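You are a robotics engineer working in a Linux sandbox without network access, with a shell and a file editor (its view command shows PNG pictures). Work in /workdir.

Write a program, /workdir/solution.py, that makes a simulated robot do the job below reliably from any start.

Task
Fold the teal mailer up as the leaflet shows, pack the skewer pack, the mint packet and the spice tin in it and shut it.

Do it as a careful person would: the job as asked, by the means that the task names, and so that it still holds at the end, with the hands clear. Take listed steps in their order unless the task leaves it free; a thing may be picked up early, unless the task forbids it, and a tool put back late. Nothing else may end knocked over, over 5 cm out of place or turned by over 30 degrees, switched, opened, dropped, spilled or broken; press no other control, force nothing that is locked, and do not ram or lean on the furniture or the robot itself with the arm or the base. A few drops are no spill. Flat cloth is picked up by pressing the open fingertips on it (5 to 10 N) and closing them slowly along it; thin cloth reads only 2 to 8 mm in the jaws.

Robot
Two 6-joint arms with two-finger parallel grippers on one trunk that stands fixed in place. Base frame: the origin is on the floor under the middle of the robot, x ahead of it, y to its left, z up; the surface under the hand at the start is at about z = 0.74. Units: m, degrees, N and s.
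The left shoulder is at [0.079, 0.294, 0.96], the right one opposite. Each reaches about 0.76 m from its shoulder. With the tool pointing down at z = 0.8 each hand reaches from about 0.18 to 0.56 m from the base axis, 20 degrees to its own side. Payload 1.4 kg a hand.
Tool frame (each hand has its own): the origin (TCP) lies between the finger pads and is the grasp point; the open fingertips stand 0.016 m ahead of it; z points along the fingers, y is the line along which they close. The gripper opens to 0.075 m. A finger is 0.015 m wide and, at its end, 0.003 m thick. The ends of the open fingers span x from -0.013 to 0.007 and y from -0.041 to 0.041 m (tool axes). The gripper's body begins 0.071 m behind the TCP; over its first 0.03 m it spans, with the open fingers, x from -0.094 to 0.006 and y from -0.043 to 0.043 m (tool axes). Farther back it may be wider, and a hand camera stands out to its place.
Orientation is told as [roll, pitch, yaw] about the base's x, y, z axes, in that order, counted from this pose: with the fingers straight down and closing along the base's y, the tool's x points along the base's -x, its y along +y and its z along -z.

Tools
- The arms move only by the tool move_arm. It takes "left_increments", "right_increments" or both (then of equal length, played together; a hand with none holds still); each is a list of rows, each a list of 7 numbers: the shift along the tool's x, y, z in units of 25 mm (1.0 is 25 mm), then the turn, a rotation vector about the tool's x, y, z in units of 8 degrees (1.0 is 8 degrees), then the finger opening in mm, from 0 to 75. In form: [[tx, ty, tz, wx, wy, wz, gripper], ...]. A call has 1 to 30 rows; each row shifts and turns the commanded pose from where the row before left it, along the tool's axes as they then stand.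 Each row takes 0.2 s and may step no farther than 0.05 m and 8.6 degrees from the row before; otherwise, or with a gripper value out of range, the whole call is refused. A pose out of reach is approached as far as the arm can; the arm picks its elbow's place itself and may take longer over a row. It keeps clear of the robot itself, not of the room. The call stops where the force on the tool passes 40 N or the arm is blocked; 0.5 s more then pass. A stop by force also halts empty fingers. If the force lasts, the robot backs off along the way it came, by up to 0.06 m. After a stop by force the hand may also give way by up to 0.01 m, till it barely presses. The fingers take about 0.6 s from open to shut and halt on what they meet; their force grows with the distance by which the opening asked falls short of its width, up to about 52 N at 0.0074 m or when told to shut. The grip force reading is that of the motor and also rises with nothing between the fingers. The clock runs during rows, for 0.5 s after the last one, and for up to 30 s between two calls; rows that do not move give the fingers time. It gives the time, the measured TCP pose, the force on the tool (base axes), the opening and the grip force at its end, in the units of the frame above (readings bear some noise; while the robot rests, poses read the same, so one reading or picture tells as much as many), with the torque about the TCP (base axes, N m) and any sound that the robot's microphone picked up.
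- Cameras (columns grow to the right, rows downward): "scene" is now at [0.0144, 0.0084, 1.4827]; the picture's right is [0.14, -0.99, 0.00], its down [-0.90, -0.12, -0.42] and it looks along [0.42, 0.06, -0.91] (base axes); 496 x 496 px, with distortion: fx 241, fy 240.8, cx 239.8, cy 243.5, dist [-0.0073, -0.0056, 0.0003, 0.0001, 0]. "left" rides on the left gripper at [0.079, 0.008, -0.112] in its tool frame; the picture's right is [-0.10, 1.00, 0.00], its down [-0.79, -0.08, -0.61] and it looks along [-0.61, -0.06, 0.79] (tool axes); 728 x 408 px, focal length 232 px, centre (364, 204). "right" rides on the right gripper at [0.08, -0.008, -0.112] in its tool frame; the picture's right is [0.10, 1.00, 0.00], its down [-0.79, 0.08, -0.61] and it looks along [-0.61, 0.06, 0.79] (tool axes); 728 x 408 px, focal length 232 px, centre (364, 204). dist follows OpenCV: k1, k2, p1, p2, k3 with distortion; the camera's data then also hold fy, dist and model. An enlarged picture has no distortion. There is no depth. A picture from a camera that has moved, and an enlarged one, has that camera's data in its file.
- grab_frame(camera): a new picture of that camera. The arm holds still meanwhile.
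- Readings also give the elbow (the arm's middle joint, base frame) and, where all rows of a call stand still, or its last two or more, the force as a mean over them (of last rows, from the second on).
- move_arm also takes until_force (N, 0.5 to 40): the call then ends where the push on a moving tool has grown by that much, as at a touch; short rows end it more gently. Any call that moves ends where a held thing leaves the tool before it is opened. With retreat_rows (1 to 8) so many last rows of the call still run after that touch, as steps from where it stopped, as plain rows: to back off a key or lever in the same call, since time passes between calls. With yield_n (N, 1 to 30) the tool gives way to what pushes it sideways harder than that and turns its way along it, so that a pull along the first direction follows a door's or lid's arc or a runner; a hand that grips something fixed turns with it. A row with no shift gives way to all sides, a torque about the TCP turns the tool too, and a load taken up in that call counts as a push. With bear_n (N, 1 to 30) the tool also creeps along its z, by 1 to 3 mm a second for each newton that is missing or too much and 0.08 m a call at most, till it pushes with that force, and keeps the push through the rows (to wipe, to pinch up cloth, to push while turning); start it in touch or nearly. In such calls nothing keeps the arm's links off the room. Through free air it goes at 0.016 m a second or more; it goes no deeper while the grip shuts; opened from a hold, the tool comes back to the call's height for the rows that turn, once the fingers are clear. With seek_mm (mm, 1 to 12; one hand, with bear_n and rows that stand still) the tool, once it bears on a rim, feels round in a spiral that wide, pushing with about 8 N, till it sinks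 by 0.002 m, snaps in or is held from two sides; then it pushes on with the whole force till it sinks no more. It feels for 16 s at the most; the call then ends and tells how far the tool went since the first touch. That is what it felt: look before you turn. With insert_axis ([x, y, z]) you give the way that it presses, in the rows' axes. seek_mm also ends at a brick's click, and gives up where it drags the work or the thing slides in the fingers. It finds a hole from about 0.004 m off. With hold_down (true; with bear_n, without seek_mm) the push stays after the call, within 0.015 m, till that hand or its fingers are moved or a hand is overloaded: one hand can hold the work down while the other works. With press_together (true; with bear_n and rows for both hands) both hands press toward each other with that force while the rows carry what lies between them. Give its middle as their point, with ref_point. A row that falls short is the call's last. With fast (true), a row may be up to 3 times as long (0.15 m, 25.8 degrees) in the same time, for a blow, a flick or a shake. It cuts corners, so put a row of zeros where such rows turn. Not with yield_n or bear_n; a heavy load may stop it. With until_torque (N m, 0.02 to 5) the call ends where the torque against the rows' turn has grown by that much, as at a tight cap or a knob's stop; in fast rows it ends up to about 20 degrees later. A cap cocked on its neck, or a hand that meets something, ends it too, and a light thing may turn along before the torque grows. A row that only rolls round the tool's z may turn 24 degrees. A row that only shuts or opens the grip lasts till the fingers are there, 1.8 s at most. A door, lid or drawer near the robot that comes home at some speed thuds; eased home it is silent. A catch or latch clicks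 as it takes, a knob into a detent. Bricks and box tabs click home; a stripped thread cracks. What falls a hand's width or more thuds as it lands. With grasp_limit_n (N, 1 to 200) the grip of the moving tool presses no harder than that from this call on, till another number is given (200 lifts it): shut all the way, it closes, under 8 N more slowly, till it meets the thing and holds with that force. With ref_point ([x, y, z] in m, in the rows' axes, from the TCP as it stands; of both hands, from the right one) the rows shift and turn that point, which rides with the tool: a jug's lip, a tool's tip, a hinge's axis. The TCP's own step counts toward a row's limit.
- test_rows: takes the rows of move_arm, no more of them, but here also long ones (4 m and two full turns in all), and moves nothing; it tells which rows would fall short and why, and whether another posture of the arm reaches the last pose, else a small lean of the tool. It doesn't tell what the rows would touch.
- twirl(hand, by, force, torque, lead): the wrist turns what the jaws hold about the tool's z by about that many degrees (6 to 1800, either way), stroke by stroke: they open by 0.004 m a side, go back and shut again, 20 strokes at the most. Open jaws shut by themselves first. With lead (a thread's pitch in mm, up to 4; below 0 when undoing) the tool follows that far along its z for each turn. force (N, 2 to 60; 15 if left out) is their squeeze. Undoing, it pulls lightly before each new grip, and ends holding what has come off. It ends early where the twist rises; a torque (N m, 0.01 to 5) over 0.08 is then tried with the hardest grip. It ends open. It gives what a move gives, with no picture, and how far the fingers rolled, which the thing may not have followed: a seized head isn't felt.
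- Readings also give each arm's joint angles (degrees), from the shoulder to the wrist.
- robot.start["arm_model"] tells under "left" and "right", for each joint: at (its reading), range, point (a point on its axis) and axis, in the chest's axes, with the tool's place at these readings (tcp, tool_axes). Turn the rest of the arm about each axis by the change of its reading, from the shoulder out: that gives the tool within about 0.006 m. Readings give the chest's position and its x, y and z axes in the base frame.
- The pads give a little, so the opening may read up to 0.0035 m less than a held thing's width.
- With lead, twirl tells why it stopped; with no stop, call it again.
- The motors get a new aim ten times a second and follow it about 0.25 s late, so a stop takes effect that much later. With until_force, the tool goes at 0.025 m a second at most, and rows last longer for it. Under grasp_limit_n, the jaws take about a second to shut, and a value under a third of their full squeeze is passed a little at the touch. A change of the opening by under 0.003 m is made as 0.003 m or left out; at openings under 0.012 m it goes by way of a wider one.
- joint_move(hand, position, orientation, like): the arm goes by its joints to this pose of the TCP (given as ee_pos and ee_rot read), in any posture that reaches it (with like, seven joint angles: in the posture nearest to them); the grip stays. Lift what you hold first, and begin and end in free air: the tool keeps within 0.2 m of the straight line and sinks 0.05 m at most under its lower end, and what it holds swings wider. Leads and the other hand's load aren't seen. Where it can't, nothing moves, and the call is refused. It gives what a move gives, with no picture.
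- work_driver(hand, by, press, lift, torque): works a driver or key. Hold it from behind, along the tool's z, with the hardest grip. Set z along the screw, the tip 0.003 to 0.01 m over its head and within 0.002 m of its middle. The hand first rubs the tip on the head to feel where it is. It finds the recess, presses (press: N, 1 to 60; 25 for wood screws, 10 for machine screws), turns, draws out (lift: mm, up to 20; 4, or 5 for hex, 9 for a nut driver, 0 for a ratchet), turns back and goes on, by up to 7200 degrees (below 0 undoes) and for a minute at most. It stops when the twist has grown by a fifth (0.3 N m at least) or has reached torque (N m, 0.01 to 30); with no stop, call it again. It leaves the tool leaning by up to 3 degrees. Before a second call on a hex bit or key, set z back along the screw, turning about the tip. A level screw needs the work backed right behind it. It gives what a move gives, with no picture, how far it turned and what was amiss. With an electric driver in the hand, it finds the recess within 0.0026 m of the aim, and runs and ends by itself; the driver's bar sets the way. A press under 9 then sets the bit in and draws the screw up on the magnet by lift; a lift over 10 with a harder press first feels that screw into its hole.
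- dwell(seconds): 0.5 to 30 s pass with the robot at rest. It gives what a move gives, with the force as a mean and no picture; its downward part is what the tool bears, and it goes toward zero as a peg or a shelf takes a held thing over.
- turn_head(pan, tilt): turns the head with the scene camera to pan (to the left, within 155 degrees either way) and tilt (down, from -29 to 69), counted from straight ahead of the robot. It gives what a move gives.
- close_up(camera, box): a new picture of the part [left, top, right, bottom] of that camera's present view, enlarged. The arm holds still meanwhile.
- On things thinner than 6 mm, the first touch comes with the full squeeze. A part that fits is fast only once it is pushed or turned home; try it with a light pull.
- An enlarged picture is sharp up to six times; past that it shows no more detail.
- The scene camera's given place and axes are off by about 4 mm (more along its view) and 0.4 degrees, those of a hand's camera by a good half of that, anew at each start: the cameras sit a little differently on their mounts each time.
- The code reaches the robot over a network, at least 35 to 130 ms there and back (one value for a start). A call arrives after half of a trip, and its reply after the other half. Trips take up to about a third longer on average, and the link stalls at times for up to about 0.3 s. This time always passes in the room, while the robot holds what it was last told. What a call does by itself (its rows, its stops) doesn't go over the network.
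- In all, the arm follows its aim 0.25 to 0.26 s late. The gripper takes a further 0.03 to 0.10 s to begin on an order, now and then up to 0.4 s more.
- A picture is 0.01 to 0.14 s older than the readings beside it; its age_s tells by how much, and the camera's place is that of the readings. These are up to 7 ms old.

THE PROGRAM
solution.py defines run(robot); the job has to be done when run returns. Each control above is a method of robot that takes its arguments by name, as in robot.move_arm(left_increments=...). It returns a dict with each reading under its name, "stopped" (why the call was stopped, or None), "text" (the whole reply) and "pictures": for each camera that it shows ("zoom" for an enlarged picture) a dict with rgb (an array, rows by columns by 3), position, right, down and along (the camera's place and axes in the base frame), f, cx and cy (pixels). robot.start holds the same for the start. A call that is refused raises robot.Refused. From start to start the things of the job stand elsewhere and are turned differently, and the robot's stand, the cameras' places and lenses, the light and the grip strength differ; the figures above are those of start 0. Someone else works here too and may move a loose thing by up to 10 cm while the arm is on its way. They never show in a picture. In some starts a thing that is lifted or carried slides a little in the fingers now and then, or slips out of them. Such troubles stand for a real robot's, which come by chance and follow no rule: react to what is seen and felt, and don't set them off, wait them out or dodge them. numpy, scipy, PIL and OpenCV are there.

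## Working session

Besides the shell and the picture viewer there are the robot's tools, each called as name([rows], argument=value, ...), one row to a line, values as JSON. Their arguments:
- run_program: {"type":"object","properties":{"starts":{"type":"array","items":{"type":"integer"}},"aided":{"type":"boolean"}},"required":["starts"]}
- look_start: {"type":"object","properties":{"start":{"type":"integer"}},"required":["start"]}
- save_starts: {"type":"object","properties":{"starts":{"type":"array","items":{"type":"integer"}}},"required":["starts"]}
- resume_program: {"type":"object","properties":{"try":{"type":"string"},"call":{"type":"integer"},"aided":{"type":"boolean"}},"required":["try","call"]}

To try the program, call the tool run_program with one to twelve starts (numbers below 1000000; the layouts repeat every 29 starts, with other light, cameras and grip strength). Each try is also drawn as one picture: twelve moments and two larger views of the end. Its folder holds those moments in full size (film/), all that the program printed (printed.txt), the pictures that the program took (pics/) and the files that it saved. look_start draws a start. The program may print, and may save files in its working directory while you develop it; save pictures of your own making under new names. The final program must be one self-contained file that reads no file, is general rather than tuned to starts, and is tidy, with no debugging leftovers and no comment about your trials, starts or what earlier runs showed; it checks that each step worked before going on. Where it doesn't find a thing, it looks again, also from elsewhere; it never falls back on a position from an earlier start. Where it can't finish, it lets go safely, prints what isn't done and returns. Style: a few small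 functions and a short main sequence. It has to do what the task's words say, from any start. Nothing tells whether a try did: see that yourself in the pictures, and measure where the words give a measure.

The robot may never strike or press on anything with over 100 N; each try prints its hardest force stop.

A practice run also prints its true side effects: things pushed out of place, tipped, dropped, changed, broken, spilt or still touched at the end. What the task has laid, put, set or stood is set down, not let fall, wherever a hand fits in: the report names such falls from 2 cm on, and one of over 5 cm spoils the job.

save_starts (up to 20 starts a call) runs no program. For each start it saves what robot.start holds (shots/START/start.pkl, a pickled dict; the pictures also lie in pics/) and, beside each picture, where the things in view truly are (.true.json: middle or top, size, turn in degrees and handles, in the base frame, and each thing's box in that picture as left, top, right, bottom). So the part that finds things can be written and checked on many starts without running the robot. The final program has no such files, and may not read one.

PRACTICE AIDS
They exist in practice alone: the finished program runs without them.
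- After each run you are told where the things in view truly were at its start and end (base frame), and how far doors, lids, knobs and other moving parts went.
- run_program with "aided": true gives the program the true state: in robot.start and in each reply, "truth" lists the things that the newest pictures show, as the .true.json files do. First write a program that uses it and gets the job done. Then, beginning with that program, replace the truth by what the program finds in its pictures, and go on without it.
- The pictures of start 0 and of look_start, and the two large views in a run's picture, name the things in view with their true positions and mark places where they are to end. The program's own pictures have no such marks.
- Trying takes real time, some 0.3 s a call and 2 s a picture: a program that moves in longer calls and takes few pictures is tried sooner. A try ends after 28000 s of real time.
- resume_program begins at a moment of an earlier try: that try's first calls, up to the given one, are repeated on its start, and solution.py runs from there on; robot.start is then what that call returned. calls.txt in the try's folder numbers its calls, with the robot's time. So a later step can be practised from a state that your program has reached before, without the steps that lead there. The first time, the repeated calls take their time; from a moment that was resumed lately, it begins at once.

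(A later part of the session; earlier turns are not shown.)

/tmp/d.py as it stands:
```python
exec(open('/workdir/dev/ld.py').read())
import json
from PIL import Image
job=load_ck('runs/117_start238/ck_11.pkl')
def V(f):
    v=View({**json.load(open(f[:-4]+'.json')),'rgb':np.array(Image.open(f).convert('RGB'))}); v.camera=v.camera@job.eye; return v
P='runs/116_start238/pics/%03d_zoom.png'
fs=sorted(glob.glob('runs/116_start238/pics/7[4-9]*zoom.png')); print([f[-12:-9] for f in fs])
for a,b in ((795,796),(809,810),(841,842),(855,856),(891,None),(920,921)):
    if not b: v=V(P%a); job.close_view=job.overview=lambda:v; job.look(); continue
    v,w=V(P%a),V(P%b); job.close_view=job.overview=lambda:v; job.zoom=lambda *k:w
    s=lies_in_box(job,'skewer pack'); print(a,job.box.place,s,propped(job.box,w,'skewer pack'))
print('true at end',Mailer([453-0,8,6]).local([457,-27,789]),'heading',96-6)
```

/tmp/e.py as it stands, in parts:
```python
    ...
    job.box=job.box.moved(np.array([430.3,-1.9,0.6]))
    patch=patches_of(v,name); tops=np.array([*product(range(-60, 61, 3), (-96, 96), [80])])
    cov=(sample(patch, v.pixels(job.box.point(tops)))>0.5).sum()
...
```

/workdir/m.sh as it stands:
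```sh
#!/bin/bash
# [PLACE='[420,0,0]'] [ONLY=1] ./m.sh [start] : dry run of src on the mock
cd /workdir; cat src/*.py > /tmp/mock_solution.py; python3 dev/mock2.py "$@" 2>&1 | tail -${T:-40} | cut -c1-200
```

View /tmp/m.png

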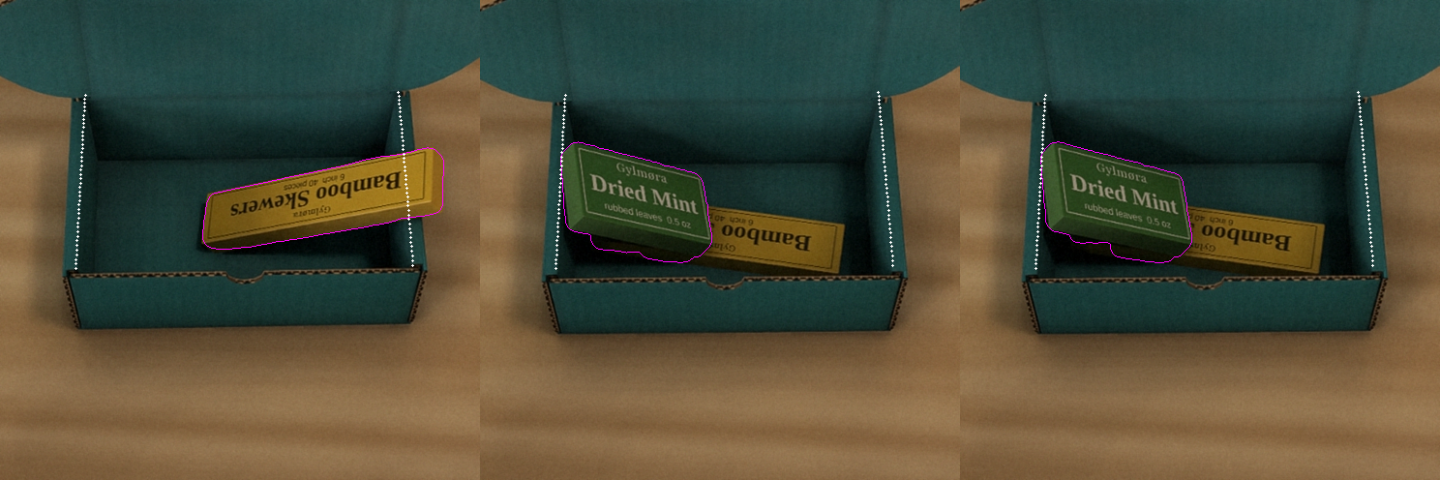

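```bash
cd /workdir && sed -i 's/(-96, 96), \[80\]/(-91, 91), [78]/' src/8_pack.py /tmp/e.py /tmp/fp.py && python3 /tmp/e.py && python3 /tmp/d.py | tail -7 && python3 /tmp/fp.py | grep -vc "0 None .* 0 None .* 0 None"
```

```text
runs/118_start238/pics/690_zoom.png 15 [ -0.9 -45.2  39.5 -96.3] [ -0.9 -45.2  39.5 -96.3] [array([455.2, -54.9, 102.3])]
runs/118_start238/pics/773_zoom.png 19 [-1.5 51.3 24.8 92.1] [-1.5 51.3 24.8 92.1] []
runs/118_start238/pics/787_zoom.png 19 [-1.5 51.3 24.8 92.1] [-1.5 51.3 24.8 92.1] [array([443. ,  55.5,  72.8])]
['740', '759', '760', '774', '775', '776', '795', '796']
795 [447.   -5.6   9.7] [ -6.8 -50.8  41.3 -88.9] [ -6.8 -50.8  41.3 -88.9]
809 [447.1  -5.6   9.8] [ -6.8 -50.8  41.3 -88.8] [ -6.8 -50.8  41.3 -88.8]
841 [447.2  -5.6   9.8] [ -6.9 -50.8  41.3 -88.7] [ -6.9 -50.8  41.3 -88.7]
855 [447.2  -5.6   9.8] [ -6.9 -50.8  41.3 -88.7] [ -6.9 -50.8  41.3 -88.7]
920 [439.2   8.5   5.4] [  7.3 -34.3  36.5 -88.3] [  7.3 -34.3  36.5 -88.3]
true at end [  0.3 -35.2  49. ] heading 90
1
```

```bash
cd /workdir && ./m.sh 3 | grep -v -E "press_home|fold_side_wall|fold_front_wall" ; cat src/*.py > solution.py && python3 -m py_compile solution.py && rm -rf src_119 && cp -r src src_119 && cp solution.py solution_119.txt && grep -c -E "DEV HOOKS|pickle|truth" solution.py
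```

```text
3 edge 272 at [425.   0.   4.] skew>[ 460. -430.] spic>[445. 505.] s22/323/452
The mailer is folded, packed and shut.
pin hit front 0 right body 80 at 1168<fold_back_wall:1268
fold_back_wall ELBOW 19 left at 1297
push_flap arms 14 body-cam at 1324<push_ears:1343,1325<push_ears:1343
glide arms 11 l3-l3 at 329
mock ok 903 s
0
```

run_program(starts=[261,264,267,271,276,278,282,283,284,287,288,289])

```text
start 261: the program ran to its end; ended at 1202 s after 775 calls; force stops 1, the hardest at 40 N; side effects: none; picture: runs/119_start261/film.png
truly, at the start (base frame, m): teal mailer middle [0.424, 0.016, 0.741], turned -90.0 degrees; skewer pack middle [0.3, -0.295, 0.748], turned -112.0 degrees; teal mailer inside top [0.428, 0.016, 0.743], turned -90.0 degrees; mint packet middle [0.284, 0.262, 0.748], turned -157.0 degrees; spice tin middle [0.229, 0.411, 0.748], turned -64.0 degrees; teal mailer left front ear middle [0.329, 0.144, 0.741], turned to -0.0 degrees (shut 90.0, open 0.0); teal mailer front wall middle [0.327, 0.017, 0.741], turned to 0.0 degrees (shut 90.0, open 0.0); teal mailer left wall top middle [0.425, 0.194, 0.741], turned to 0.0 degrees (shut 90.0, open 0.0); teal mailer left outer wall middle [0.425, 0.155, 0.741], turned to 0.0 degrees (shut 90.0, open 0.0); teal mailer left inner wall middle [0.425, 0.232, 0.741], turned to 0.0 degrees (shut 90.0, open 0.0); teal mailer right front ear middle [0.327, -0.111, 0.741], turned to -0.0 degrees (shut 90.0, open 0.0); teal mailer right outer wall middle [0.423, -0.123, 0.741], turned to 0.0 degrees (shut 90.0, open 0.0); teal mailer left back ear middle [0.52, 0.143, 0.741], turned to 0.0 degrees (shut 90.0, open 0.0); teal mailer right wall top middle [0.423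, -0.162, 0.741], turned to 0.0 degrees (shut 90.0, open 0.0); teal mailer right inner wall middle [0.422, -0.2, 0.741], turned to 0.0 degrees (shut 90.0, open 0.0); teal mailer back wall middle [0.521, 0.015, 0.741], turned to -0.0 degrees (shut 90.0, open 0.0)
truly, at the end (base frame, m): teal mailer middle [0.428, -0.012, 0.741], turned -90.0 degrees; skewer pack middle [0.426, -0.016, 0.751], turned -99.0 degrees; teal mailer inside top [0.432, -0.012, 0.743], turned -90.0 degrees; linen caddy middle [0.405, 0.785, 0.76], turned -90.0 degrees
truly, parts that move: teal mailer left front ear turns from 90 (shut) to 0 (open) degrees: -0 at the start, -11.4 to 158.8 on the way, 89.6 at the end; teal mailer front wall turns from 90 (shut) to 0 (open) degrees: 0 at the start, -0.1 to 141.7 on the way, 89.3 at the end; teal mailer left wall top turns from 90 (shut) to 0 (open) degrees: 0 at the start, 0 to 92.1 on the way, 87.8 at the end; teal mailer left outer wall turns from 90 (shut) to 0 (open) degrees: 0 at the start, 0 to 90.8 on the way, 89.6 at the end; teal mailer left inner wall turns from 90 (shut) to 0 (open) degrees: 0 at the start, 0 to 111.7 on the way, 91.6 at the end; teal mailer right front ear turns from 90 (shut) to 0 (open) degrees: -0 at the start, -11.4 to 157.8 on the way, 89.6 at the end; teal mailer right outer wall turns from 90 (shut) to 0 (open) degrees: 0 at the start, 0 to 90.4 on the way, 89.6 at the end; teal mailer left back ear turns from 90 (shut) to 0 (open) degrees: 0 at the start, -20 to 155.6 on the way, 89.6 at the end
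The mailer is folded, packed and shut.

start 264: the program ran to its end; ended at 1277 s after 841 calls; force stops 2, the hardest at 40 N; side effects: none; picture: runs/119_start264/film.png
truly, at the start (base frame, m): teal mailer middle [0.454, 0.123, 0.741], turned -147.0 degrees; skewer pack middle [0.453, -0.275, 0.748], turned 40.0 degrees; teal mailer inside top [0.456, 0.12, 0.743], turned -147.0 degrees; mint packet middle [0.371, 0.418, 0.748], turned -121.0 degrees; spice tin middle [0.523, 0.49, 0.748], turned 145.0 degrees; teal mailer right inner wall middle [0.273, 0.005, 0.741], turned to -0.0 degrees (shut 90.0, open 0.0); teal mailer right wall top middle [0.305, 0.026, 0.741], turned to -0.0 degrees (shut 90.0, open 0.0); teal mailer right outer wall middle [0.337, 0.047, 0.741], turned to -0.0 degrees (shut 90.0, open 0.0); teal mailer right back ear middle [0.4, -0.027, 0.741], turned to 0.0 degrees (shut 90.0, open 0.0); teal mailer right front ear middle [0.294, 0.133, 0.741], turned to -0.0 degrees (shut 90.0, open 0.0); teal mailer right lid wing middle [0.46, -0.103, 0.741], turned to 0.0 degrees (shut 90.0, open 0.0); teal mailer back wall middle [0.507, 0.042, 0.741], turned to -0.0 degrees (shut 90.0, open 0.0); teal mailer front wall middle [0.4, 0.204, 0.741], turned to 0.0 degrees (shut 90.0, open 0.0); teal mailer lid middle [0.559, -0.037, 0.741], turned to -0.0 degrees (shut 90.0, open 0.0); teal mailer tuck flap middle [0.61, -0.114, 0.741], turned to -0.0 degrees (shut 90.0, open 0.0); teal mailer left back ear middle [0.613, 0.114, 0.741], turned to 0.0 degrees (shut 90.0, open 0.0)
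truly, at the end (base frame, m): teal mailer middle [0.431, -0.003, 0.741], turned -93.0 degrees; skewer pack middle [0.428, -0.004, 0.751], turned 78.0 degrees; teal mailer inside top [0.435, -0.003, 0.743], turned -93.0 degrees
truly, parts that move: teal mailer right inner wall turns from 90 (shut) to 0 (open) degrees: -0 at the start, -0 to 110.3 on the way, 97.1 at the end; teal mailer right wall top turns from 90 (shut) to 0 (open) degrees: -0 at the start, -0.1 to 99.9 on the way, 82.3 at the end; teal mailer right outer wall turns from 90 (shut) to 0 (open) degrees: -0 at the start, -0.1 to 90.4 on the way, 89.7 at the end; teal mailer right back ear turns from 90 (shut) to 0 (open) degrees: 0 at the start, -12.5 to 158.9 on the way, 89.6 at the end; teal mailer right front ear turns from 90 (shut) to 0 (open) degrees: -0 at the start, -21.9 to 160.9 on the way, 89.6 at the end; teal mailer right lid wing turns from 90 (shut) to 0 (open) degrees: 0 at the start, 0 to 154.1 on the way, 89.2 at the end; teal mailer back wall turns from 90 (shut) to 0 (open) degrees: -0 at the start, -0 to 142 on the way, 91 at the end; teal mailer front wall turns from 90 (shut) to 0 (open) degrees: 0 at the start, 0 to 145.5 on the way, 89.3 at the end
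the arm stopped: stopped in row 3 (left hand): the arm was blocked; the commanded pose is now the measured one
the tabs of a side wall have not clicked home
The mailer is folded, packed and shut.

start 267: the program ran to its end; ended at 1314 s after 874 calls; force stops 1, the hardest at 40 N; side effects: none; picture: runs/119_start267/film.png
truly, at the start (base frame, m): teal mailer middle [0.46, -0.041, 0.741], turned 80.0 degrees; skewer pack middle [0.382, -0.5, 0.748], turned -1.0 degrees; teal mailer inside top [0.456, -0.041, 0.743], turned 80.0 degrees; mint packet middle [0.421, 0.279, 0.748], turned -42.0 degrees; spice tin middle [0.278, 0.358, 0.748], turned 36.0 degrees; teal mailer right lid wing middle [0.292, 0.11, 0.741], turned to 0.0 degrees (shut 90.0, open 0.0); teal mailer right back ear middle [0.389, 0.102, 0.741], turned to 0.0 degrees (shut 90.0, open 0.0); teal mailer left back ear middle [0.343, -0.149, 0.741], turned to 0.0 degrees (shut 90.0, open 0.0); teal mailer left lid wing middle [0.249, -0.123, 0.741], turned to 0.0 degrees (shut 90.0, open 0.0); teal mailer lid middle [0.271, -0.006, 0.741], turned to -0.0 degrees (shut 90.0, open 0.0); teal mailer back wall middle [0.365, -0.024, 0.741], turned to -0.0 degrees (shut 90.0, open 0.0); teal mailer tuck flap middle [0.181, 0.01, 0.741], turned to -0.0 degrees (shut 90.0, open 0.0); teal mailer left outer wall middle [0.435, -0.178, 0.741], turned to 0.0 degrees (shut 90.0, open 0.0); teal mailer right outer wall middle [0.485, 0.095, 0.741], turned to 0.0 degrees (shut 90.0, open 0.0); teal mailer left wall top middle [0.428, -0.216, 0.741], turned to 0.0 degrees (shut 90.0, open 0.0); teal mailer right wall top middle [0.492, 0.134, 0.741], turned to 0.0 degrees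 (shut 90.0, open 0.0)
truly, at the end (base frame, m): teal mailer middle [0.415, -0.005, 0.741], turned -89.0 degrees; skewer pack middle [0.414, -0.011, 0.751], turned 83.0 degrees; teal mailer inside top [0.419, -0.005, 0.743], turned -89.0 degrees; linen caddy middle [0.455, 0.785, 0.76], turned -90.0 degrees
truly, parts that move: teal mailer right lid wing turns from 90 (shut) to 0 (open) degrees: 0 at the start, 0 to 155.3 on the way, 89.2 at the end; teal mailer right back ear turns from 90 (shut) to 0 (open) degrees: 0 at the start, -17.9 to 153.9 on the way, 89.6 at the end; teal mailer left back ear turns from 90 (shut) to 0 (open) degrees: 0 at the start, -17.9 to 154.1 on the way, 89.6 at the end; teal mailer left lid wing turns from 90 (shut) to 0 (open) degrees: 0 at the start, 0 to 148.6 on the way, 89.2 at the end; teal mailer lid turns from 90 (shut) to 0 (open) degrees: -0 at the start, -11.6 to 91.2 on the way, 91.1 at the end; teal mailer back wall turns from 90 (shut) to 0 (open) degrees: -0 at the start, -0.1 to 144.2 on the way, 91.1 at the end; teal mailer tuck flap turns from 90 (shut) to 0 (open) degrees: -0 at the start, -0 to 142.3 on the way, 88.5 at the end; teal mailer left outer wall turns from 90 (shut) to 0 (open) degrees: 0 at the start, -0.1 to 91.1 on the way, 89.7 at the end
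The mailer is folded, packed and shut.

start 271: the program ran to its end; ended at 1168 s after 784 calls; force stops 1, the hardest at 40 N; side effects: none; picture: runs/119_start271/film.png
truly, at the start (base frame, m): teal mailer middle [0.419, 0.002, 0.741], turned -88.0 degrees; skewer pack middle [0.475, -0.353, 0.748], turned 151.0 degrees; teal mailer inside top [0.423, 0.002, 0.743], turned -88.0 degrees; mint packet middle [0.658, 0.238, 0.748], turned -87.0 degrees; spice tin middle [0.412, 0.328, 0.748], turned -34.0 degrees; teal mailer right front ear middle [0.328, -0.129, 0.741], turned to -0.0 degrees (shut 90.0, open 0.0); teal mailer front wall middle [0.322, -0.002, 0.741], turned to 0.0 degrees (shut 90.0, open 0.0); teal mailer left inner wall middle [0.411, 0.218, 0.741], turned to 0.0 degrees (shut 90.0, open 0.0); teal mailer left wall top middle [0.413, 0.179, 0.741], turned to 0.0 degrees (shut 90.0, open 0.0); teal mailer left front ear middle [0.319, 0.126, 0.741], turned to -0.0 degrees (shut 90.0, open 0.0); teal mailer left outer wall middle [0.414, 0.141, 0.741], turned to 0.0 degrees (shut 90.0, open 0.0); teal mailer right outer wall middle [0.424, -0.137, 0.741], turned to 0.0 degrees (shut 90.0, open 0.0); teal mailer right wall top middle [0.425, -0.176, 0.741], turned to 0.0 degrees (shut 90.0, open 0.0); teal mailer right inner wall middle [0.427, -0.214, 0.741], turned to 0.0 degrees (shut 90.0, open 0.0); teal mailer left back ear middle [0.51, 0.133, 0.741], turned to 0.0 degrees (shut 90.0, open 0.0); teal mailer right back ear middle [0.519, -0.122, 0.741], turned to 0.0 degrees (shut 90.0, open 0.0)
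truly, at the end (base frame, m): teal mailer middle [0.427, 0.01, 0.741], turned -88.0 degrees; skewer pack middle [0.423, 0.01, 0.751], turned -96.0 degrees; teal mailer inside top [0.431, 0.01, 0.743], turned -88.0 degrees; mint packet middle [0.426, 0.012, 0.767], turned -79.0 degrees
truly, parts that move: teal mailer right front ear turns from 90 (shut) to 0 (open) degrees: -0 at the start, -9.8 to 156.1 on the way, 89.5 at the end; teal mailer front wall turns from 90 (shut) to 0 (open) degrees: 0 at the start, -0.1 to 141 on the way, 89.3 at the end; teal mailer left inner wall turns from 90 (shut) to 0 (open) degrees: 0 at the start, -0.1 to 112.7 on the way, 89.5 at the end; teal mailer left wall top turns from 90 (shut) to 0 (open) degrees: 0 at the start, 0 to 93.9 on the way, 89.9 at the end; teal mailer left front ear turns from 90 (shut) to 0 (open) degrees: -0 at the start, -9.8 to 155.3 on the way, 89.5 at the end; teal mailer left outer wall turns from 90 (shut) to 0 (open) degrees: 0 at the start, 0 to 90.6 on the way, 89.6 at the end; teal mailer right outer wall turns from 90 (shut) to 0 (open) degrees: 0 at the start, 0 to 90.4 on the way, 89.6 at the end; teal mailer right wall top turns from 90 (shut) to 0 (open) degrees: 0 at the start, -0.1 to 99.6 on the way, 92.8 at the end
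The mailer is folded, packed and shut.

start 276: the program ran to its end; ended at 1133 s after 733 calls; force stops 1, the hardest at 40 N; side effects: none; picture: runs/119_start276/film.png
truly, at the start (base frame, m): teal mailer middle [0.331, -0.01, 0.741], turned -69.0 degrees; skewer pack middle [0.468, -0.355, 0.748], turned 27.0 degrees; teal mailer inside top [0.334, -0.009, 0.743], turned -69.0 degrees; mint packet middle [0.452, 0.279, 0.748], turned 37.0 degrees; spice tin middle [0.306, 0.408, 0.748], turned 66.0 degrees; teal mailer front wall middle [0.24, -0.044, 0.741], turned to 0.0 degrees (shut 90.0, open 0.0); teal mailer right front ear middle [0.286, -0.163, 0.741], turned to -0.0 degrees (shut 90.0, open 0.0); teal mailer left wall top middle [0.268, 0.156, 0.741], turned to 0.0 degrees (shut 90.0, open 0.0); teal mailer left outer wall middle [0.282, 0.12, 0.741], turned to 0.0 degrees (shut 90.0, open 0.0); teal mailer left inner wall middle [0.255, 0.192, 0.741], turned to 0.0 degrees (shut 90.0, open 0.0); teal mailer right outer wall middle [0.379, -0.14, 0.741], turned to 0.0 degrees (shut 90.0, open 0.0); teal mailer left back ear middle [0.375, 0.143, 0.741], turned to 0.0 degrees (shut 90.0, open 0.0); teal mailer left front ear middle [0.196, 0.076, 0.741], turned to -0.0 degrees (shut 90.0, open 0.0); teal mailer right wall top middle [0.393, -0.177, 0.741], turned to 0.0 degrees (shut 90.0, open 0.0); teal mailer back wall middle [0.422, 0.024, 0.741], turned to -0.0 degrees (shut 90.0, open 0.0); teal mailer right back ear middle [0.465, -0.096, 0.741], turned to 0.0 degrees (shut 90.0, open 0.0)
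truly, at the end (base frame, m): teal mailer middle [0.424, -0.005, 0.741], turned -92.0 degrees; skewer pack middle [0.422, -0.006, 0.751], turned 79.0 degrees; teal mailer inside top [0.428, -0.005, 0.743], turned -92.0 degrees
truly, parts that move: teal mailer front wall turns from 90 (shut) to 0 (open) degrees: 0 at the start, -0.2 to 141.1 on the way, 89.3 at the end; teal mailer right front ear turns from 90 (shut) to 0 (open) degrees: -0 at the start, -10 to 155.1 on the way, 89.5 at the end; teal mailer left wall top turns from 90 (shut) to 0 (open) degrees: 0 at the start, 0 to 89.9 on the way, 82.3 at the end; teal mailer left outer wall turns from 90 (shut) to 0 (open) degrees: 0 at the start, 0 to 90.9 on the way, 89.7 at the end; teal mailer left inner wall turns from 90 (shut) to 0 (open) degrees: 0 at the start, 0 to 109.9 on the way, 97.1 at the end; teal mailer right outer wall turns from 90 (shut) to 0 (open) degrees: 0 at the start, 0 to 90.4 on the way, 89.6 at the end; teal mailer left back ear turns from 90 (shut) to 0 (open) degrees: 0 at the start, -17.9 to 155.6 on the way, 89.6 at the end; teal mailer left front ear turns from 90 (shut) to 0 (open) degrees: -0 at the start, -10 to 157.6 on the way, 89.6 at the end
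The mailer is folded, packed and shut.

start 278: the program ran to its end; ended at 1272 s after 782 calls; force stops 0; side effects: none; picture: runs/119_start278/film.png
truly, at the start (base frame, m): teal mailer middle [0.267, -0.015, 0.741], turned -76.0 degrees; skewer pack middle [0.233, -0.336, 0.748], turned 104.0 degrees; teal mailer inside top [0.271, -0.014, 0.743], turned -76.0 degrees; mint packet middle [0.413, 0.429, 0.748], turned -60.0 degrees; spice tin middle [0.525, 0.231, 0.748], turned 63.0 degrees; teal mailer right outer wall middle [0.301, -0.15, 0.741], turned to 0.0 degrees (shut 90.0, open 0.0); teal mailer front wall middle [0.173, -0.038, 0.741], turned to 0.0 degrees (shut 90.0, open 0.0); teal mailer right front ear middle [0.205, -0.162, 0.741], turned to -0.0 degrees (shut 90.0, open 0.0); teal mailer back wall middle [0.361, 0.008, 0.741], turned to -0.0 degrees (shut 90.0, open 0.0); teal mailer left lid wing middle [0.426, 0.147, 0.741], turned to 0.0 degrees (shut 90.0, open 0.0); teal mailer left back ear middle [0.329, 0.132, 0.741], turned to 0.0 degrees (shut 90.0, open 0.0); teal mailer right wall top middle [0.31, -0.188, 0.741], turned to 0.0 degrees (shut 90.0, open 0.0); teal mailer right back ear middle [0.391, -0.116, 0.741], turned to 0.0 degrees (shut 90.0, open 0.0); teal mailer left inner wall middle [0.215, 0.195, 0.741], turned to 0.0 degrees (shut 90.0, open 0.0); teal mailer right inner wall middle [0.319, -0.225, 0.741], turned to 0.0 degrees (shut 90.0, open 0.0); teal mailer left wall top middle [0.224, 0.158, 0.741], turned to 0.0 degrees (shut 90.0, open 0.0)
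truly, at the end (base frame, m): teal mailer middle [0.423, -0.003, 0.741], turned -87.0 degrees; skewer pack middle [0.421, -0.005, 0.751], turned -96.0 degrees; teal mailer inside top [0.427, -0.003, 0.743], turned -87.0 degrees; spice tin middle [0.419, -0.004, 0.783], turned -77.0 degrees
truly, parts that move: teal mailer right outer wall turns from 90 (shut) to 0 (open) degrees: 0 at the start, 0 to 90.4 on the way, 89.6 at the end; teal mailer front wall turns from 90 (shut) to 0 (open) degrees: 0 at the start, 0 to 140.7 on the way, 89.3 at the end; teal mailer right front ear turns from 90 (shut) to 0 (open) degrees: -0 at the start, -9.3 to 157.5 on the way, 89.5 at the end; teal mailer back wall turns from 90 (shut) to 0 (open) degrees: -0 at the start, -0 to 145.3 on the way, 91.1 at the end; teal mailer left lid wing turns from 90 (shut) to 0 (open) degrees: 0 at the start, 0 to 153.2 on the way, 90.1 at the end; teal mailer left back ear turns from 90 (shut) to 0 (open) degrees: 0 at the start, -20.8 to 156.4 on the way, 89.6 at the end; teal mailer right wall top turns from 90 (shut) to 0 (open) degrees: 0 at the start, -0.2 to 99.7 on the way, 90.7 at the end; teal mailer right back ear turns from 90 (shut) to 0 (open) degrees: 0 at the start, -20.8 to 154.7 on the way, 89.6 at the end
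The mailer is folded, packed and shut.

start 282: the program ran to its end; ended at 1186 s after 761 calls; force stops 1, the hardest at 40 N; side effects: none; picture: runs/119_start282/film.png
truly, at the start (base frame, m): teal mailer middle [0.33, 0.063, 0.741], turned -91.0 degrees; skewer pack middle [0.376, -0.293, 0.748], turned -160.0 degrees; teal mailer inside top [0.334, 0.063, 0.743], turned -91.0 degrees; mint packet middle [0.625, 0.344, 0.748], turned -75.0 degrees; spice tin middle [0.347, 0.504, 0.748], turned 112.0 degrees; teal mailer left wall top middle [0.334, 0.241, 0.741], turned to 0.0 degrees (shut 90.0, open 0.0); teal mailer left inner wall middle [0.335, 0.279, 0.741], turned to 0.0 degrees (shut 90.0, open 0.0); teal mailer front wall middle [0.233, 0.065, 0.741], turned to 0.0 degrees (shut 90.0, open 0.0); teal mailer left outer wall middle [0.333, 0.202, 0.741], turned to 0.0 degrees (shut 90.0, open 0.0); teal mailer right front ear middle [0.231, -0.062, 0.741], turned to -0.0 degrees (shut 90.0, open 0.0); teal mailer left front ear middle [0.237, 0.193, 0.741], turned to -0.0 degrees (shut 90.0, open 0.0); teal mailer right outer wall middle [0.327, -0.076, 0.741], turned to 0.0 degrees (shut 90.0, open 0.0); teal mailer right wall top middle [0.326, -0.115, 0.741], turned to 0.0 degrees (shut 90.0, open 0.0); teal mailer left back ear middle [0.428, 0.188, 0.741], turned to 0.0 degrees (shut 90.0, open 0.0); teal mailer back wall middle [0.427, 0.061, 0.741], turned to -0.0 degrees (shut 90.0, open 0.0); teal mailer right inner wall middle [0.325, -0.153, 0.741], turned to 0.0 degrees (shut 90.0, open 0.0)
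truly, at the end (base frame, m): teal mailer middle [0.427, -0.003, 0.741], turned -88.0 degrees; skewer pack middle [0.427, -0.01, 0.751], turned -97.0 degrees; teal mailer inside top [0.431, -0.003, 0.743], turned -88.0 degrees
truly, parts that move: teal mailer left wall top turns from 90 (shut) to 0 (open) degrees: 0 at the start, 0 to 92.2 on the way, 82.4 at the end; teal mailer left inner wall turns from 90 (shut) to 0 (open) degrees: 0 at the start, 0 to 113.8 on the way, 97 at the end; teal mailer front wall turns from 90 (shut) to 0 (open) degrees: 0 at the start, -0.1 to 140.8 on the way, 89.3 at the end; teal mailer left outer wall turns from 90 (shut) to 0 (open) degrees: 0 at the start, 0 to 90.7 on the way, 89.7 at the end; teal mailer right front ear turns from 90 (shut) to 0 (open) degrees: -0 at the start, -9.4 to 157.2 on the way, 89.5 at the end; teal mailer left front ear turns from 90 (shut) to 0 (open) degrees: -0 at the start, -9.4 to 155.8 on the way, 89.6 at the end; teal mailer right outer wall turns from 90 (shut) to 0 (open) degrees: 0 at the start, 0 to 90.4 on the way, 89.6 at the end; teal mailer right wall top turns from 90 (shut) to 0 (open) degrees: 0 at the start, -0.2 to 99.6 on the way, 89.9 at the end
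The mailer is folded, packed and shut.

start 283: the program ran to its end; ended at 1379 s after 858 calls; force stops 0; side effects: none; picture: runs/119_start283/film.png
truly, at the start (base frame, m): teal mailer middle [0.528, 0.114, 0.741], turned 66.0 degrees; skewer pack middle [0.423, -0.384, 0.748], turned 79.0 degrees; teal mailer inside top [0.524, 0.116, 0.743], turned 66.0 degrees; mint packet middle [0.504, 0.397, 0.748], turned -13.0 degrees; spice tin middle [0.349, 0.362, 0.748], turned 57.0 degrees; teal mailer left inner wall middle [0.441, -0.084, 0.741], turned to 0.0 degrees (shut 90.0, open 0.0); teal mailer lid middle [0.352, 0.192, 0.741], turned to -0.0 degrees (shut 90.0, open 0.0); teal mailer left back ear middle [0.389, 0.036, 0.741], turned to 0.0 degrees (shut 90.0, open 0.0); teal mailer left wall top middle [0.456, -0.049, 0.741], turned to 0.0 degrees (shut 90.0, open 0.0); teal mailer tuck flap middle [0.267, 0.228, 0.741], turned to -0.0 degrees (shut 90.0, open 0.0); teal mailer left lid wing middle [0.304, 0.083, 0.741], turned to 0.0 degrees (shut 90.0, open 0.0); teal mailer left outer wall middle [0.472, -0.013, 0.741], turned to 0.0 degrees (shut 90.0, open 0.0); teal mailer right lid wing middle [0.399, 0.3, 0.741], turned to 0.0 degrees (shut 90.0, open 0.0); teal mailer back wall middle [0.439, 0.153, 0.741], turned to -0.0 degrees (shut 90.0, open 0.0); teal mailer right back ear middle [0.491, 0.27, 0.741], turned to 0.0 degrees (shut 90.0, open 0.0); teal mailer left front ear middle [0.564, -0.041, 0.741], turned to -0.0 degrees (shut 90.0, open 0.0)
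truly, at the end (base frame, m): teal mailer middle [0.419, 0.001, 0.741], turned -94.0 degrees; skewer pack middle [0.417, -0.001, 0.751], turned 78.0 degrees; teal mailer inside top [0.423, 0.001, 0.743], turned -94.0 degrees
truly, parts that move: teal mailer left inner wall turns from 90 (shut) to 0 (open) degrees: 0 at the start, -0.1 to 110.7 on the way, 98.4 at the end; teal mailer lid turns from 90 (shut) to 0 (open) degrees: -0 at the start, -8 to 91.2 on the way, 91.1 at the end; teal mailer left back ear turns from 90 (shut) to 0 (open) degrees: 0 at the start, -25.3 to 158.7 on the way, 89.6 at the end; teal mailer left wall top turns from 90 (shut) to 0 (open) degrees: 0 at the start, 0 to 92.5 on the way, 80.9 at the end; teal mailer tuck flap turns from 90 (shut) to 0 (open) degrees: -0 at the start, -0 to 141.5 on the way, 88.5 at the end; teal mailer left lid wing turns from 90 (shut) to 0 (open) degrees: 0 at the start, 0 to 156.7 on the way, 91.9 at the end; teal mailer left outer wall turns from 90 (shut) to 0 (open) degrees: 0 at the start, -0.1 to 90.7 on the way, 89.7 at the end; teal mailer right lid wing turns from 90 (shut) to 0 (open) degrees: 0 at the start, 0 to 151.5 on the way, 89.2 at the end
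The mailer is folded, packed and shut.

start 284: the program ran to its end; ended at 1289 s after 790 calls; force stops 1, the hardest at 40 N; side effects: none; picture: runs/119_start284/film.png
truly, at the start (base frame, m): teal mailer middle [0.488, 0.293, 0.741], turned 179.0 degrees; skewer pack middle [0.474, -0.168, 0.748], turned 47.0 degrees; teal mailer inside top [0.488, 0.289, 0.743], turned 179.0 degrees; mint packet middle [0.507, 0.525, 0.748], turned 98.0 degrees; spice tin middle [0.307, 0.529, 0.748], turned -102.0 degrees; teal mailer right lid wing middle [0.366, 0.102, 0.741], turned to 0.0 degrees (shut 90.0, open 0.0); teal mailer right front ear middle [0.362, 0.391, 0.741], turned to -0.0 degrees (shut 90.0, open 0.0); teal mailer right wall top middle [0.31, 0.296, 0.741], turned to 0.0 degrees (shut 90.0, open 0.0); teal mailer right inner wall middle [0.272, 0.297, 0.741], turned to 0.0 degrees (shut 90.0, open 0.0); teal mailer right outer wall middle [0.349, 0.295, 0.741], turned to -0.0 degrees (shut 90.0, open 0.0); teal mailer right back ear middle [0.358, 0.199, 0.741], turned to 0.0 degrees (shut 90.0, open 0.0); teal mailer tuck flap middle [0.483, 0.009, 0.741], turned to -0.0 degrees (shut 90.0, open 0.0); teal mailer lid middle [0.484, 0.1, 0.741], turned to -0.0 degrees (shut 90.0, open 0.0); teal mailer front wall middle [0.49, 0.389, 0.741], turned to 0.0 degrees (shut 90.0, open 0.0); teal mailer back wall middle [0.486, 0.196, 0.741], turned to -0.0 degrees (shut 90.0, open 0.0); teal mailer left lid wing middle [0.603, 0.098, 0.741], turned to 0.0 degrees (shut 90.0, open 0.0)
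truly, at the end (base frame, m): teal mailer middle [0.424, -0.001, 0.741], turned -90.0 degrees; skewer pack middle [0.424, -0.001, 0.751], turned 81.0 degrees; teal mailer inside top [0.428, -0.001, 0.743], turned -90.0 degrees
truly, parts that move: teal mailer right lid wing turns from 90 (shut) to 0 (open) degrees: 0 at the start, 0 to 154.4 on the way, 89.2 at the end; teal mailer right front ear turns from 90 (shut) to 0 (open) degrees: -0 at the start, -7.7 to 157.3 on the way, 89.6 at the end; teal mailer right wall top turns from 90 (shut) to 0 (open) degrees: 0 at the start, -0.4 to 99.4 on the way, 85.7 at the end; teal mailer right inner wall turns from 90 (shut) to 0 (open) degrees: 0 at the start, -0.4 to 99.7 on the way, 93.7 at the end; teal mailer right outer wall turns from 90 (shut) to 0 (open) degrees: -0 at the start, -0 to 90.4 on the way, 89.6 at the end; teal mailer right back ear turns from 90 (shut) to 0 (open) degrees: 0 at the start, -17.3 to 159.4 on the way, 89.6 at the end; teal mailer tuck flap turns from 90 (shut) to 0 (open) degrees: -0 at the start, -0 to 138.3 on the way, 88.5 at the end; teal mailer lid turns from 90 (shut) to 0 (open) degrees: -0 at the start, -11.7 to 91.2 on the way, 91.2 at the end
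The mailer is folded, packed and shut.

start 287: the program ran to its end; ended at 1183 s after 764 calls; force stops 1, the hardest at 40 N; side effects: none; picture: runs/119_start287/film.png
truly, at the start (base frame, m): teal mailer middle [0.374, 0.104, 0.741], turned -96.0 degrees; skewer pack middle [0.479, -0.351, 0.748], turned -166.0 degrees; teal mailer inside top [0.378, 0.104, 0.743], turned -96.0 degrees; mint packet middle [0.492, 0.422, 0.748], turned -38.0 degrees; spice tin middle [0.257, 0.412, 0.748], turned -87.0 degrees; teal mailer right front ear middle [0.265, -0.012, 0.741], turned to -0.0 degrees (shut 90.0, open 0.0); teal mailer right outer wall middle [0.359, -0.034, 0.741], turned to 0.0 degrees (shut 90.0, open 0.0); teal mailer right wall top middle [0.355, -0.073, 0.741], turned to 0.0 degrees (shut 90.0, open 0.0); teal mailer front wall middle [0.278, 0.115, 0.741], turned to 0.0 degrees (shut 90.0, open 0.0); teal mailer right inner wall middle [0.351, -0.111, 0.741], turned to 0.0 degrees (shut 90.0, open 0.0); teal mailer left front ear middle [0.292, 0.241, 0.741], turned to -0.0 degrees (shut 90.0, open 0.0); teal mailer left outer wall middle [0.389, 0.242, 0.741], turned to 0.0 degrees (shut 90.0, open 0.0); teal mailer left wall top middle [0.393, 0.281, 0.741], turned to 0.0 degrees (shut 90.0, open 0.0); teal mailer right back ear middle [0.455, -0.033, 0.741], turned to 0.0 degrees (shut 90.0, open 0.0); teal mailer left inner wall middle [0.397, 0.319, 0.741], turned to 0.0 degrees (shut 90.0, open 0.0); teal mailer back wall middle [0.47, 0.094, 0.741], turned to -0.0 degrees (shut 90.0, open 0.0)
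truly, at the end (base frame, m): teal mailer middle [0.42, -0.018, 0.741], turned -90.0 degrees; skewer pack middle [0.419, -0.024, 0.751], turned -99.0 degrees; teal mailer inside top [0.424, -0.018, 0.743], turned -90.0 degrees
truly, parts that move: teal mailer right front ear turns from 90 (shut) to 0 (open) degrees: -0 at the start, -10.3 to 157.6 on the way, 89.5 at the end; teal mailer right outer wall turns from 90 (shut) to 0 (open) degrees: 0 at the start, 0 to 90.4 on the way, 89.6 at the end; teal mailer right wall top turns from 90 (shut) to 0 (open) degrees: 0 at the start, 0 to 99.5 on the way, 92.6 at the end; teal mailer front wall turns from 90 (shut) to 0 (open) degrees: 0 at the start, -0.1 to 141.2 on the way, 89.3 at the end; teal mailer right inner wall turns from 90 (shut) to 0 (open) degrees: 0 at the start, 0 to 108.6 on the way, 86.8 at the end; teal mailer left front ear turns from 90 (shut) to 0 (open) degrees: -0 at the start, -10.3 to 155.9 on the way, 89.7 at the end; teal mailer left outer wall turns from 90 (shut) to 0 (open) degrees: 0 at the start, 0 to 90.7 on the way, 89.7 at the end; teal mailer left wall top turns from 90 (shut) to 0 (open) degrees: 0 at the start, 0 to 94.7 on the way, 83 at the end
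The mailer is folded, packed and shut.

start 288: the program ran to its end; ended at 1186 s after 764 calls; force stops 0; side effects: none; picture: runs/119_start288/film.png
truly, at the start (base frame, m): teal mailer middle [0.454, 0.12, 0.741], turned -77.0 degrees; skewer pack middle [0.347, -0.188, 0.748], turned 23.0 degrees; teal mailer inside top [0.458, 0.121, 0.743], turned -77.0 degrees; mint packet middle [0.509, 0.428, 0.748], turned -140.0 degrees; spice tin middle [0.376, 0.529, 0.748], turned -15.0 degrees; teal mailer right front ear middle [0.391, -0.026, 0.741], turned to -0.0 degrees (shut 90.0, open 0.0); teal mailer left front ear middle [0.332, 0.222, 0.741], turned to -0.0 degrees (shut 90.0, open 0.0); teal mailer front wall middle [0.36, 0.098, 0.741], turned to 0.0 degrees (shut 90.0, open 0.0); teal mailer left wall top middle [0.413, 0.293, 0.741], turned to 0.0 degrees (shut 90.0, open 0.0); teal mailer left inner wall middle [0.404, 0.33, 0.741], turned to 0.0 degrees (shut 90.0, open 0.0); teal mailer left outer wall middle [0.422, 0.255, 0.741], turned to 0.0 degrees (shut 90.0, open 0.0); teal mailer right outer wall middle [0.486, -0.015, 0.741], turned to 0.0 degrees (shut 90.0, open 0.0); teal mailer right wall top middle [0.495, -0.053, 0.741], turned to 0.0 degrees (shut 90.0, open 0.0); teal mailer right inner wall middle [0.504, -0.09, 0.741], turned to 0.0 degrees (shut 90.0, open 0.0); teal mailer left back ear middle [0.518, 0.266, 0.741], turned to 0.0 degrees (shut 90.0, open 0.0); teal mailer right back ear middle [0.577, 0.018, 0.741], turned to 0.0 degrees (shut 90.0, open 0.0)
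truly, at the end (base frame, m): teal mailer middle [0.427, -0.01, 0.741], turned -92.0 degrees; skewer pack middle [0.426, -0.018, 0.751], turned 79.0 degrees; teal mailer inside top [0.431, -0.01, 0.743], turned -92.0 degrees
truly, parts that move: teal mailer right front ear turns from 90 (shut) to 0 (open) degrees: -0 at the start, -5.1 to 156.9 on the way, 89.6 at the end; teal mailer left front ear turns from 90 (shut) to 0 (open) degrees: -0 at the start, -5.6 to 155.2 on the way, 89.6 at the end; teal mailer front wall turns from 90 (shut) to 0 (open) degrees: 0 at the start, 0 to 138.6 on the way, 89.4 at the end; teal mailer left wall top turns from 90 (shut) to 0 (open) degrees: 0 at the start, -0.1 to 85.2 on the way, 84 at the end; teal mailer left inner wall turns from 90 (shut) to 0 (open) degrees: 0 at the start, 0 to 116.1 on the way, 95.4 at the end; teal mailer left outer wall turns from 90 (shut) to 0 (open) degrees: 0 at the start, -0.2 to 91.3 on the way, 89.6 at the end; teal mailer right outer wall turns from 90 (shut) to 0 (open) degrees: 0 at the start, -0.7 to 90.4 on the way, 89.6 at the end; teal mailer right wall top turns from 90 (shut) to 0 (open) degrees: 0 at the start, 0 to 99.4 on the way, 83.5 at the end
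the lid is not shut
The mailer is folded, packed and shut.

start 289: the program ran to its end; ended at 1141 s after 751 calls; force stops 0; side effects: none; picture: runs/119_start289/film.png
truly, at the start (base frame, m): teal mailer middle [0.427, 0.045, 0.741], turned -89.0 degrees; skewer pack middle [0.399, -0.391, 0.748], turned 115.0 degrees; teal mailer inside top [0.431, 0.045, 0.743], turned -89.0 degrees; mint packet middle [0.591, 0.398, 0.748], turned -178.0 degrees; spice tin middle [0.423, 0.407, 0.748], turned 148.0 degrees; teal mailer right front ear middle [0.333, -0.084, 0.741], turned to -0.0 degrees (shut 90.0, open 0.0); teal mailer right outer wall middle [0.429, -0.094, 0.741], turned to 0.0 degrees (shut 90.0, open 0.0); teal mailer right wall top middle [0.43, -0.133, 0.741], turned to 0.0 degrees (shut 90.0, open 0.0); teal mailer right inner wall middle [0.431, -0.171, 0.741], turned to 0.0 degrees (shut 90.0, open 0.0); teal mailer front wall middle [0.33, 0.043, 0.741], turned to 0.0 degrees (shut 90.0, open 0.0); teal mailer right back ear middle [0.525, -0.08, 0.741], turned to 0.0 degrees (shut 90.0, open 0.0); teal mailer back wall middle [0.524, 0.047, 0.741], turned to -0.0 degrees (shut 90.0, open 0.0); teal mailer left front ear middle [0.329, 0.171, 0.741], turned to -0.0 degrees (shut 90.0, open 0.0); teal mailer left outer wall middle [0.424, 0.184, 0.741], turned to 0.0 degrees (shut 90.0, open 0.0); teal mailer right lid wing middle [0.622, -0.07, 0.741], turned to 0.0 degrees (shut 90.0, open 0.0); teal mailer lid middle [0.619, 0.049, 0.741], turned to -0.0 degrees (shut 90.0, open 0.0)
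truly, at the end (base frame, m): teal mailer middle [0.431, -0.004, 0.741], turned -89.0 degrees; skewer pack middle [0.428, -0.007, 0.751], turned -97.0 degrees; teal mailer inside top [0.435, -0.003, 0.743], turned -89.0 degrees
truly, parts that move: teal mailer right front ear turns from 90 (shut) to 0 (open) degrees: -0 at the start, -9.9 to 157.4 on the way, 89.5 at the end; teal mailer right outer wall turns from 90 (shut) to 0 (open) degrees: 0 at the start, 0 to 90.4 on the way, 89.6 at the end; teal mailer right wall top turns from 90 (shut) to 0 (open) degrees: 0 at the start, -0.1 to 99.7 on the way, 90.9 at the end; teal mailer right inner wall turns from 90 (shut) to 0 (open) degrees: 0 at the start, -0.1 to 107.4 on the way, 88.5 at the end; teal mailer front wall turns from 90 (shut) to 0 (open) degrees: 0 at the start, 0 to 141.1 on the way, 89.3 at the end; teal mailer right back ear turns from 90 (shut) to 0 (open) degrees: 0 at the start, -21.1 to 155.7 on the way, 89.6 at the end; teal mailer back wall turns from 90 (shut) to 0 (open) degrees: -0 at the start, -0 to 145.4 on the way, 91.1 at the end; teal mailer left front ear turns from 90 (shut) to 0 (open) degrees: -0 at the start, -9.9 to 157.5 on the way, 89.6 at the end
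The mailer is folded, packed and shut.
```

```bash
cd /workdir; cat dev/ends.py; python3 dev/ends.py 'runs/119*'; ls runs/119_start288/film
```

```text
"""python3 dev/ends.py 'runs/101*' : last top view and last side view of each try -> /tmp/m.png"""
import sys,glob
from PIL import Image,ImageDraw
R=sorted(glob.glob(sys.argv[1])); W=300
im=Image.new('RGB',(5*W,((len(R)+4)//5)*(W+200)))
for i,r in enumerate(R):
    x,y=(i%5)*W,(i//5)*(W+200)
    z=Image.open(sorted(glob.glob(r+'/pics/*zoom.png'))[-1]); w,h=z.size; im.paste(z.crop((w*.0,h*.0,w,h)).resize((W,W)),(x,y))
    s=Image.open(sorted(glob.glob(r+'/pics/*right.png'))[-1]); im.paste(s.crop((184,20,544,260)).resize((W,200)),(x,y+W))
    ImageDraw.Draw(im).text((x+3,y+3),r[5:],fill='yellow')
im.save('/tmp/m.png')
00_0s.png
01_27s.png
02_77s.png
03_118s.png
04_176s.png
05_281s.png
06_399s.png
07_625s.png
08_731s.png
09_859s.png
10_1057s.png
11_1186s.png
```

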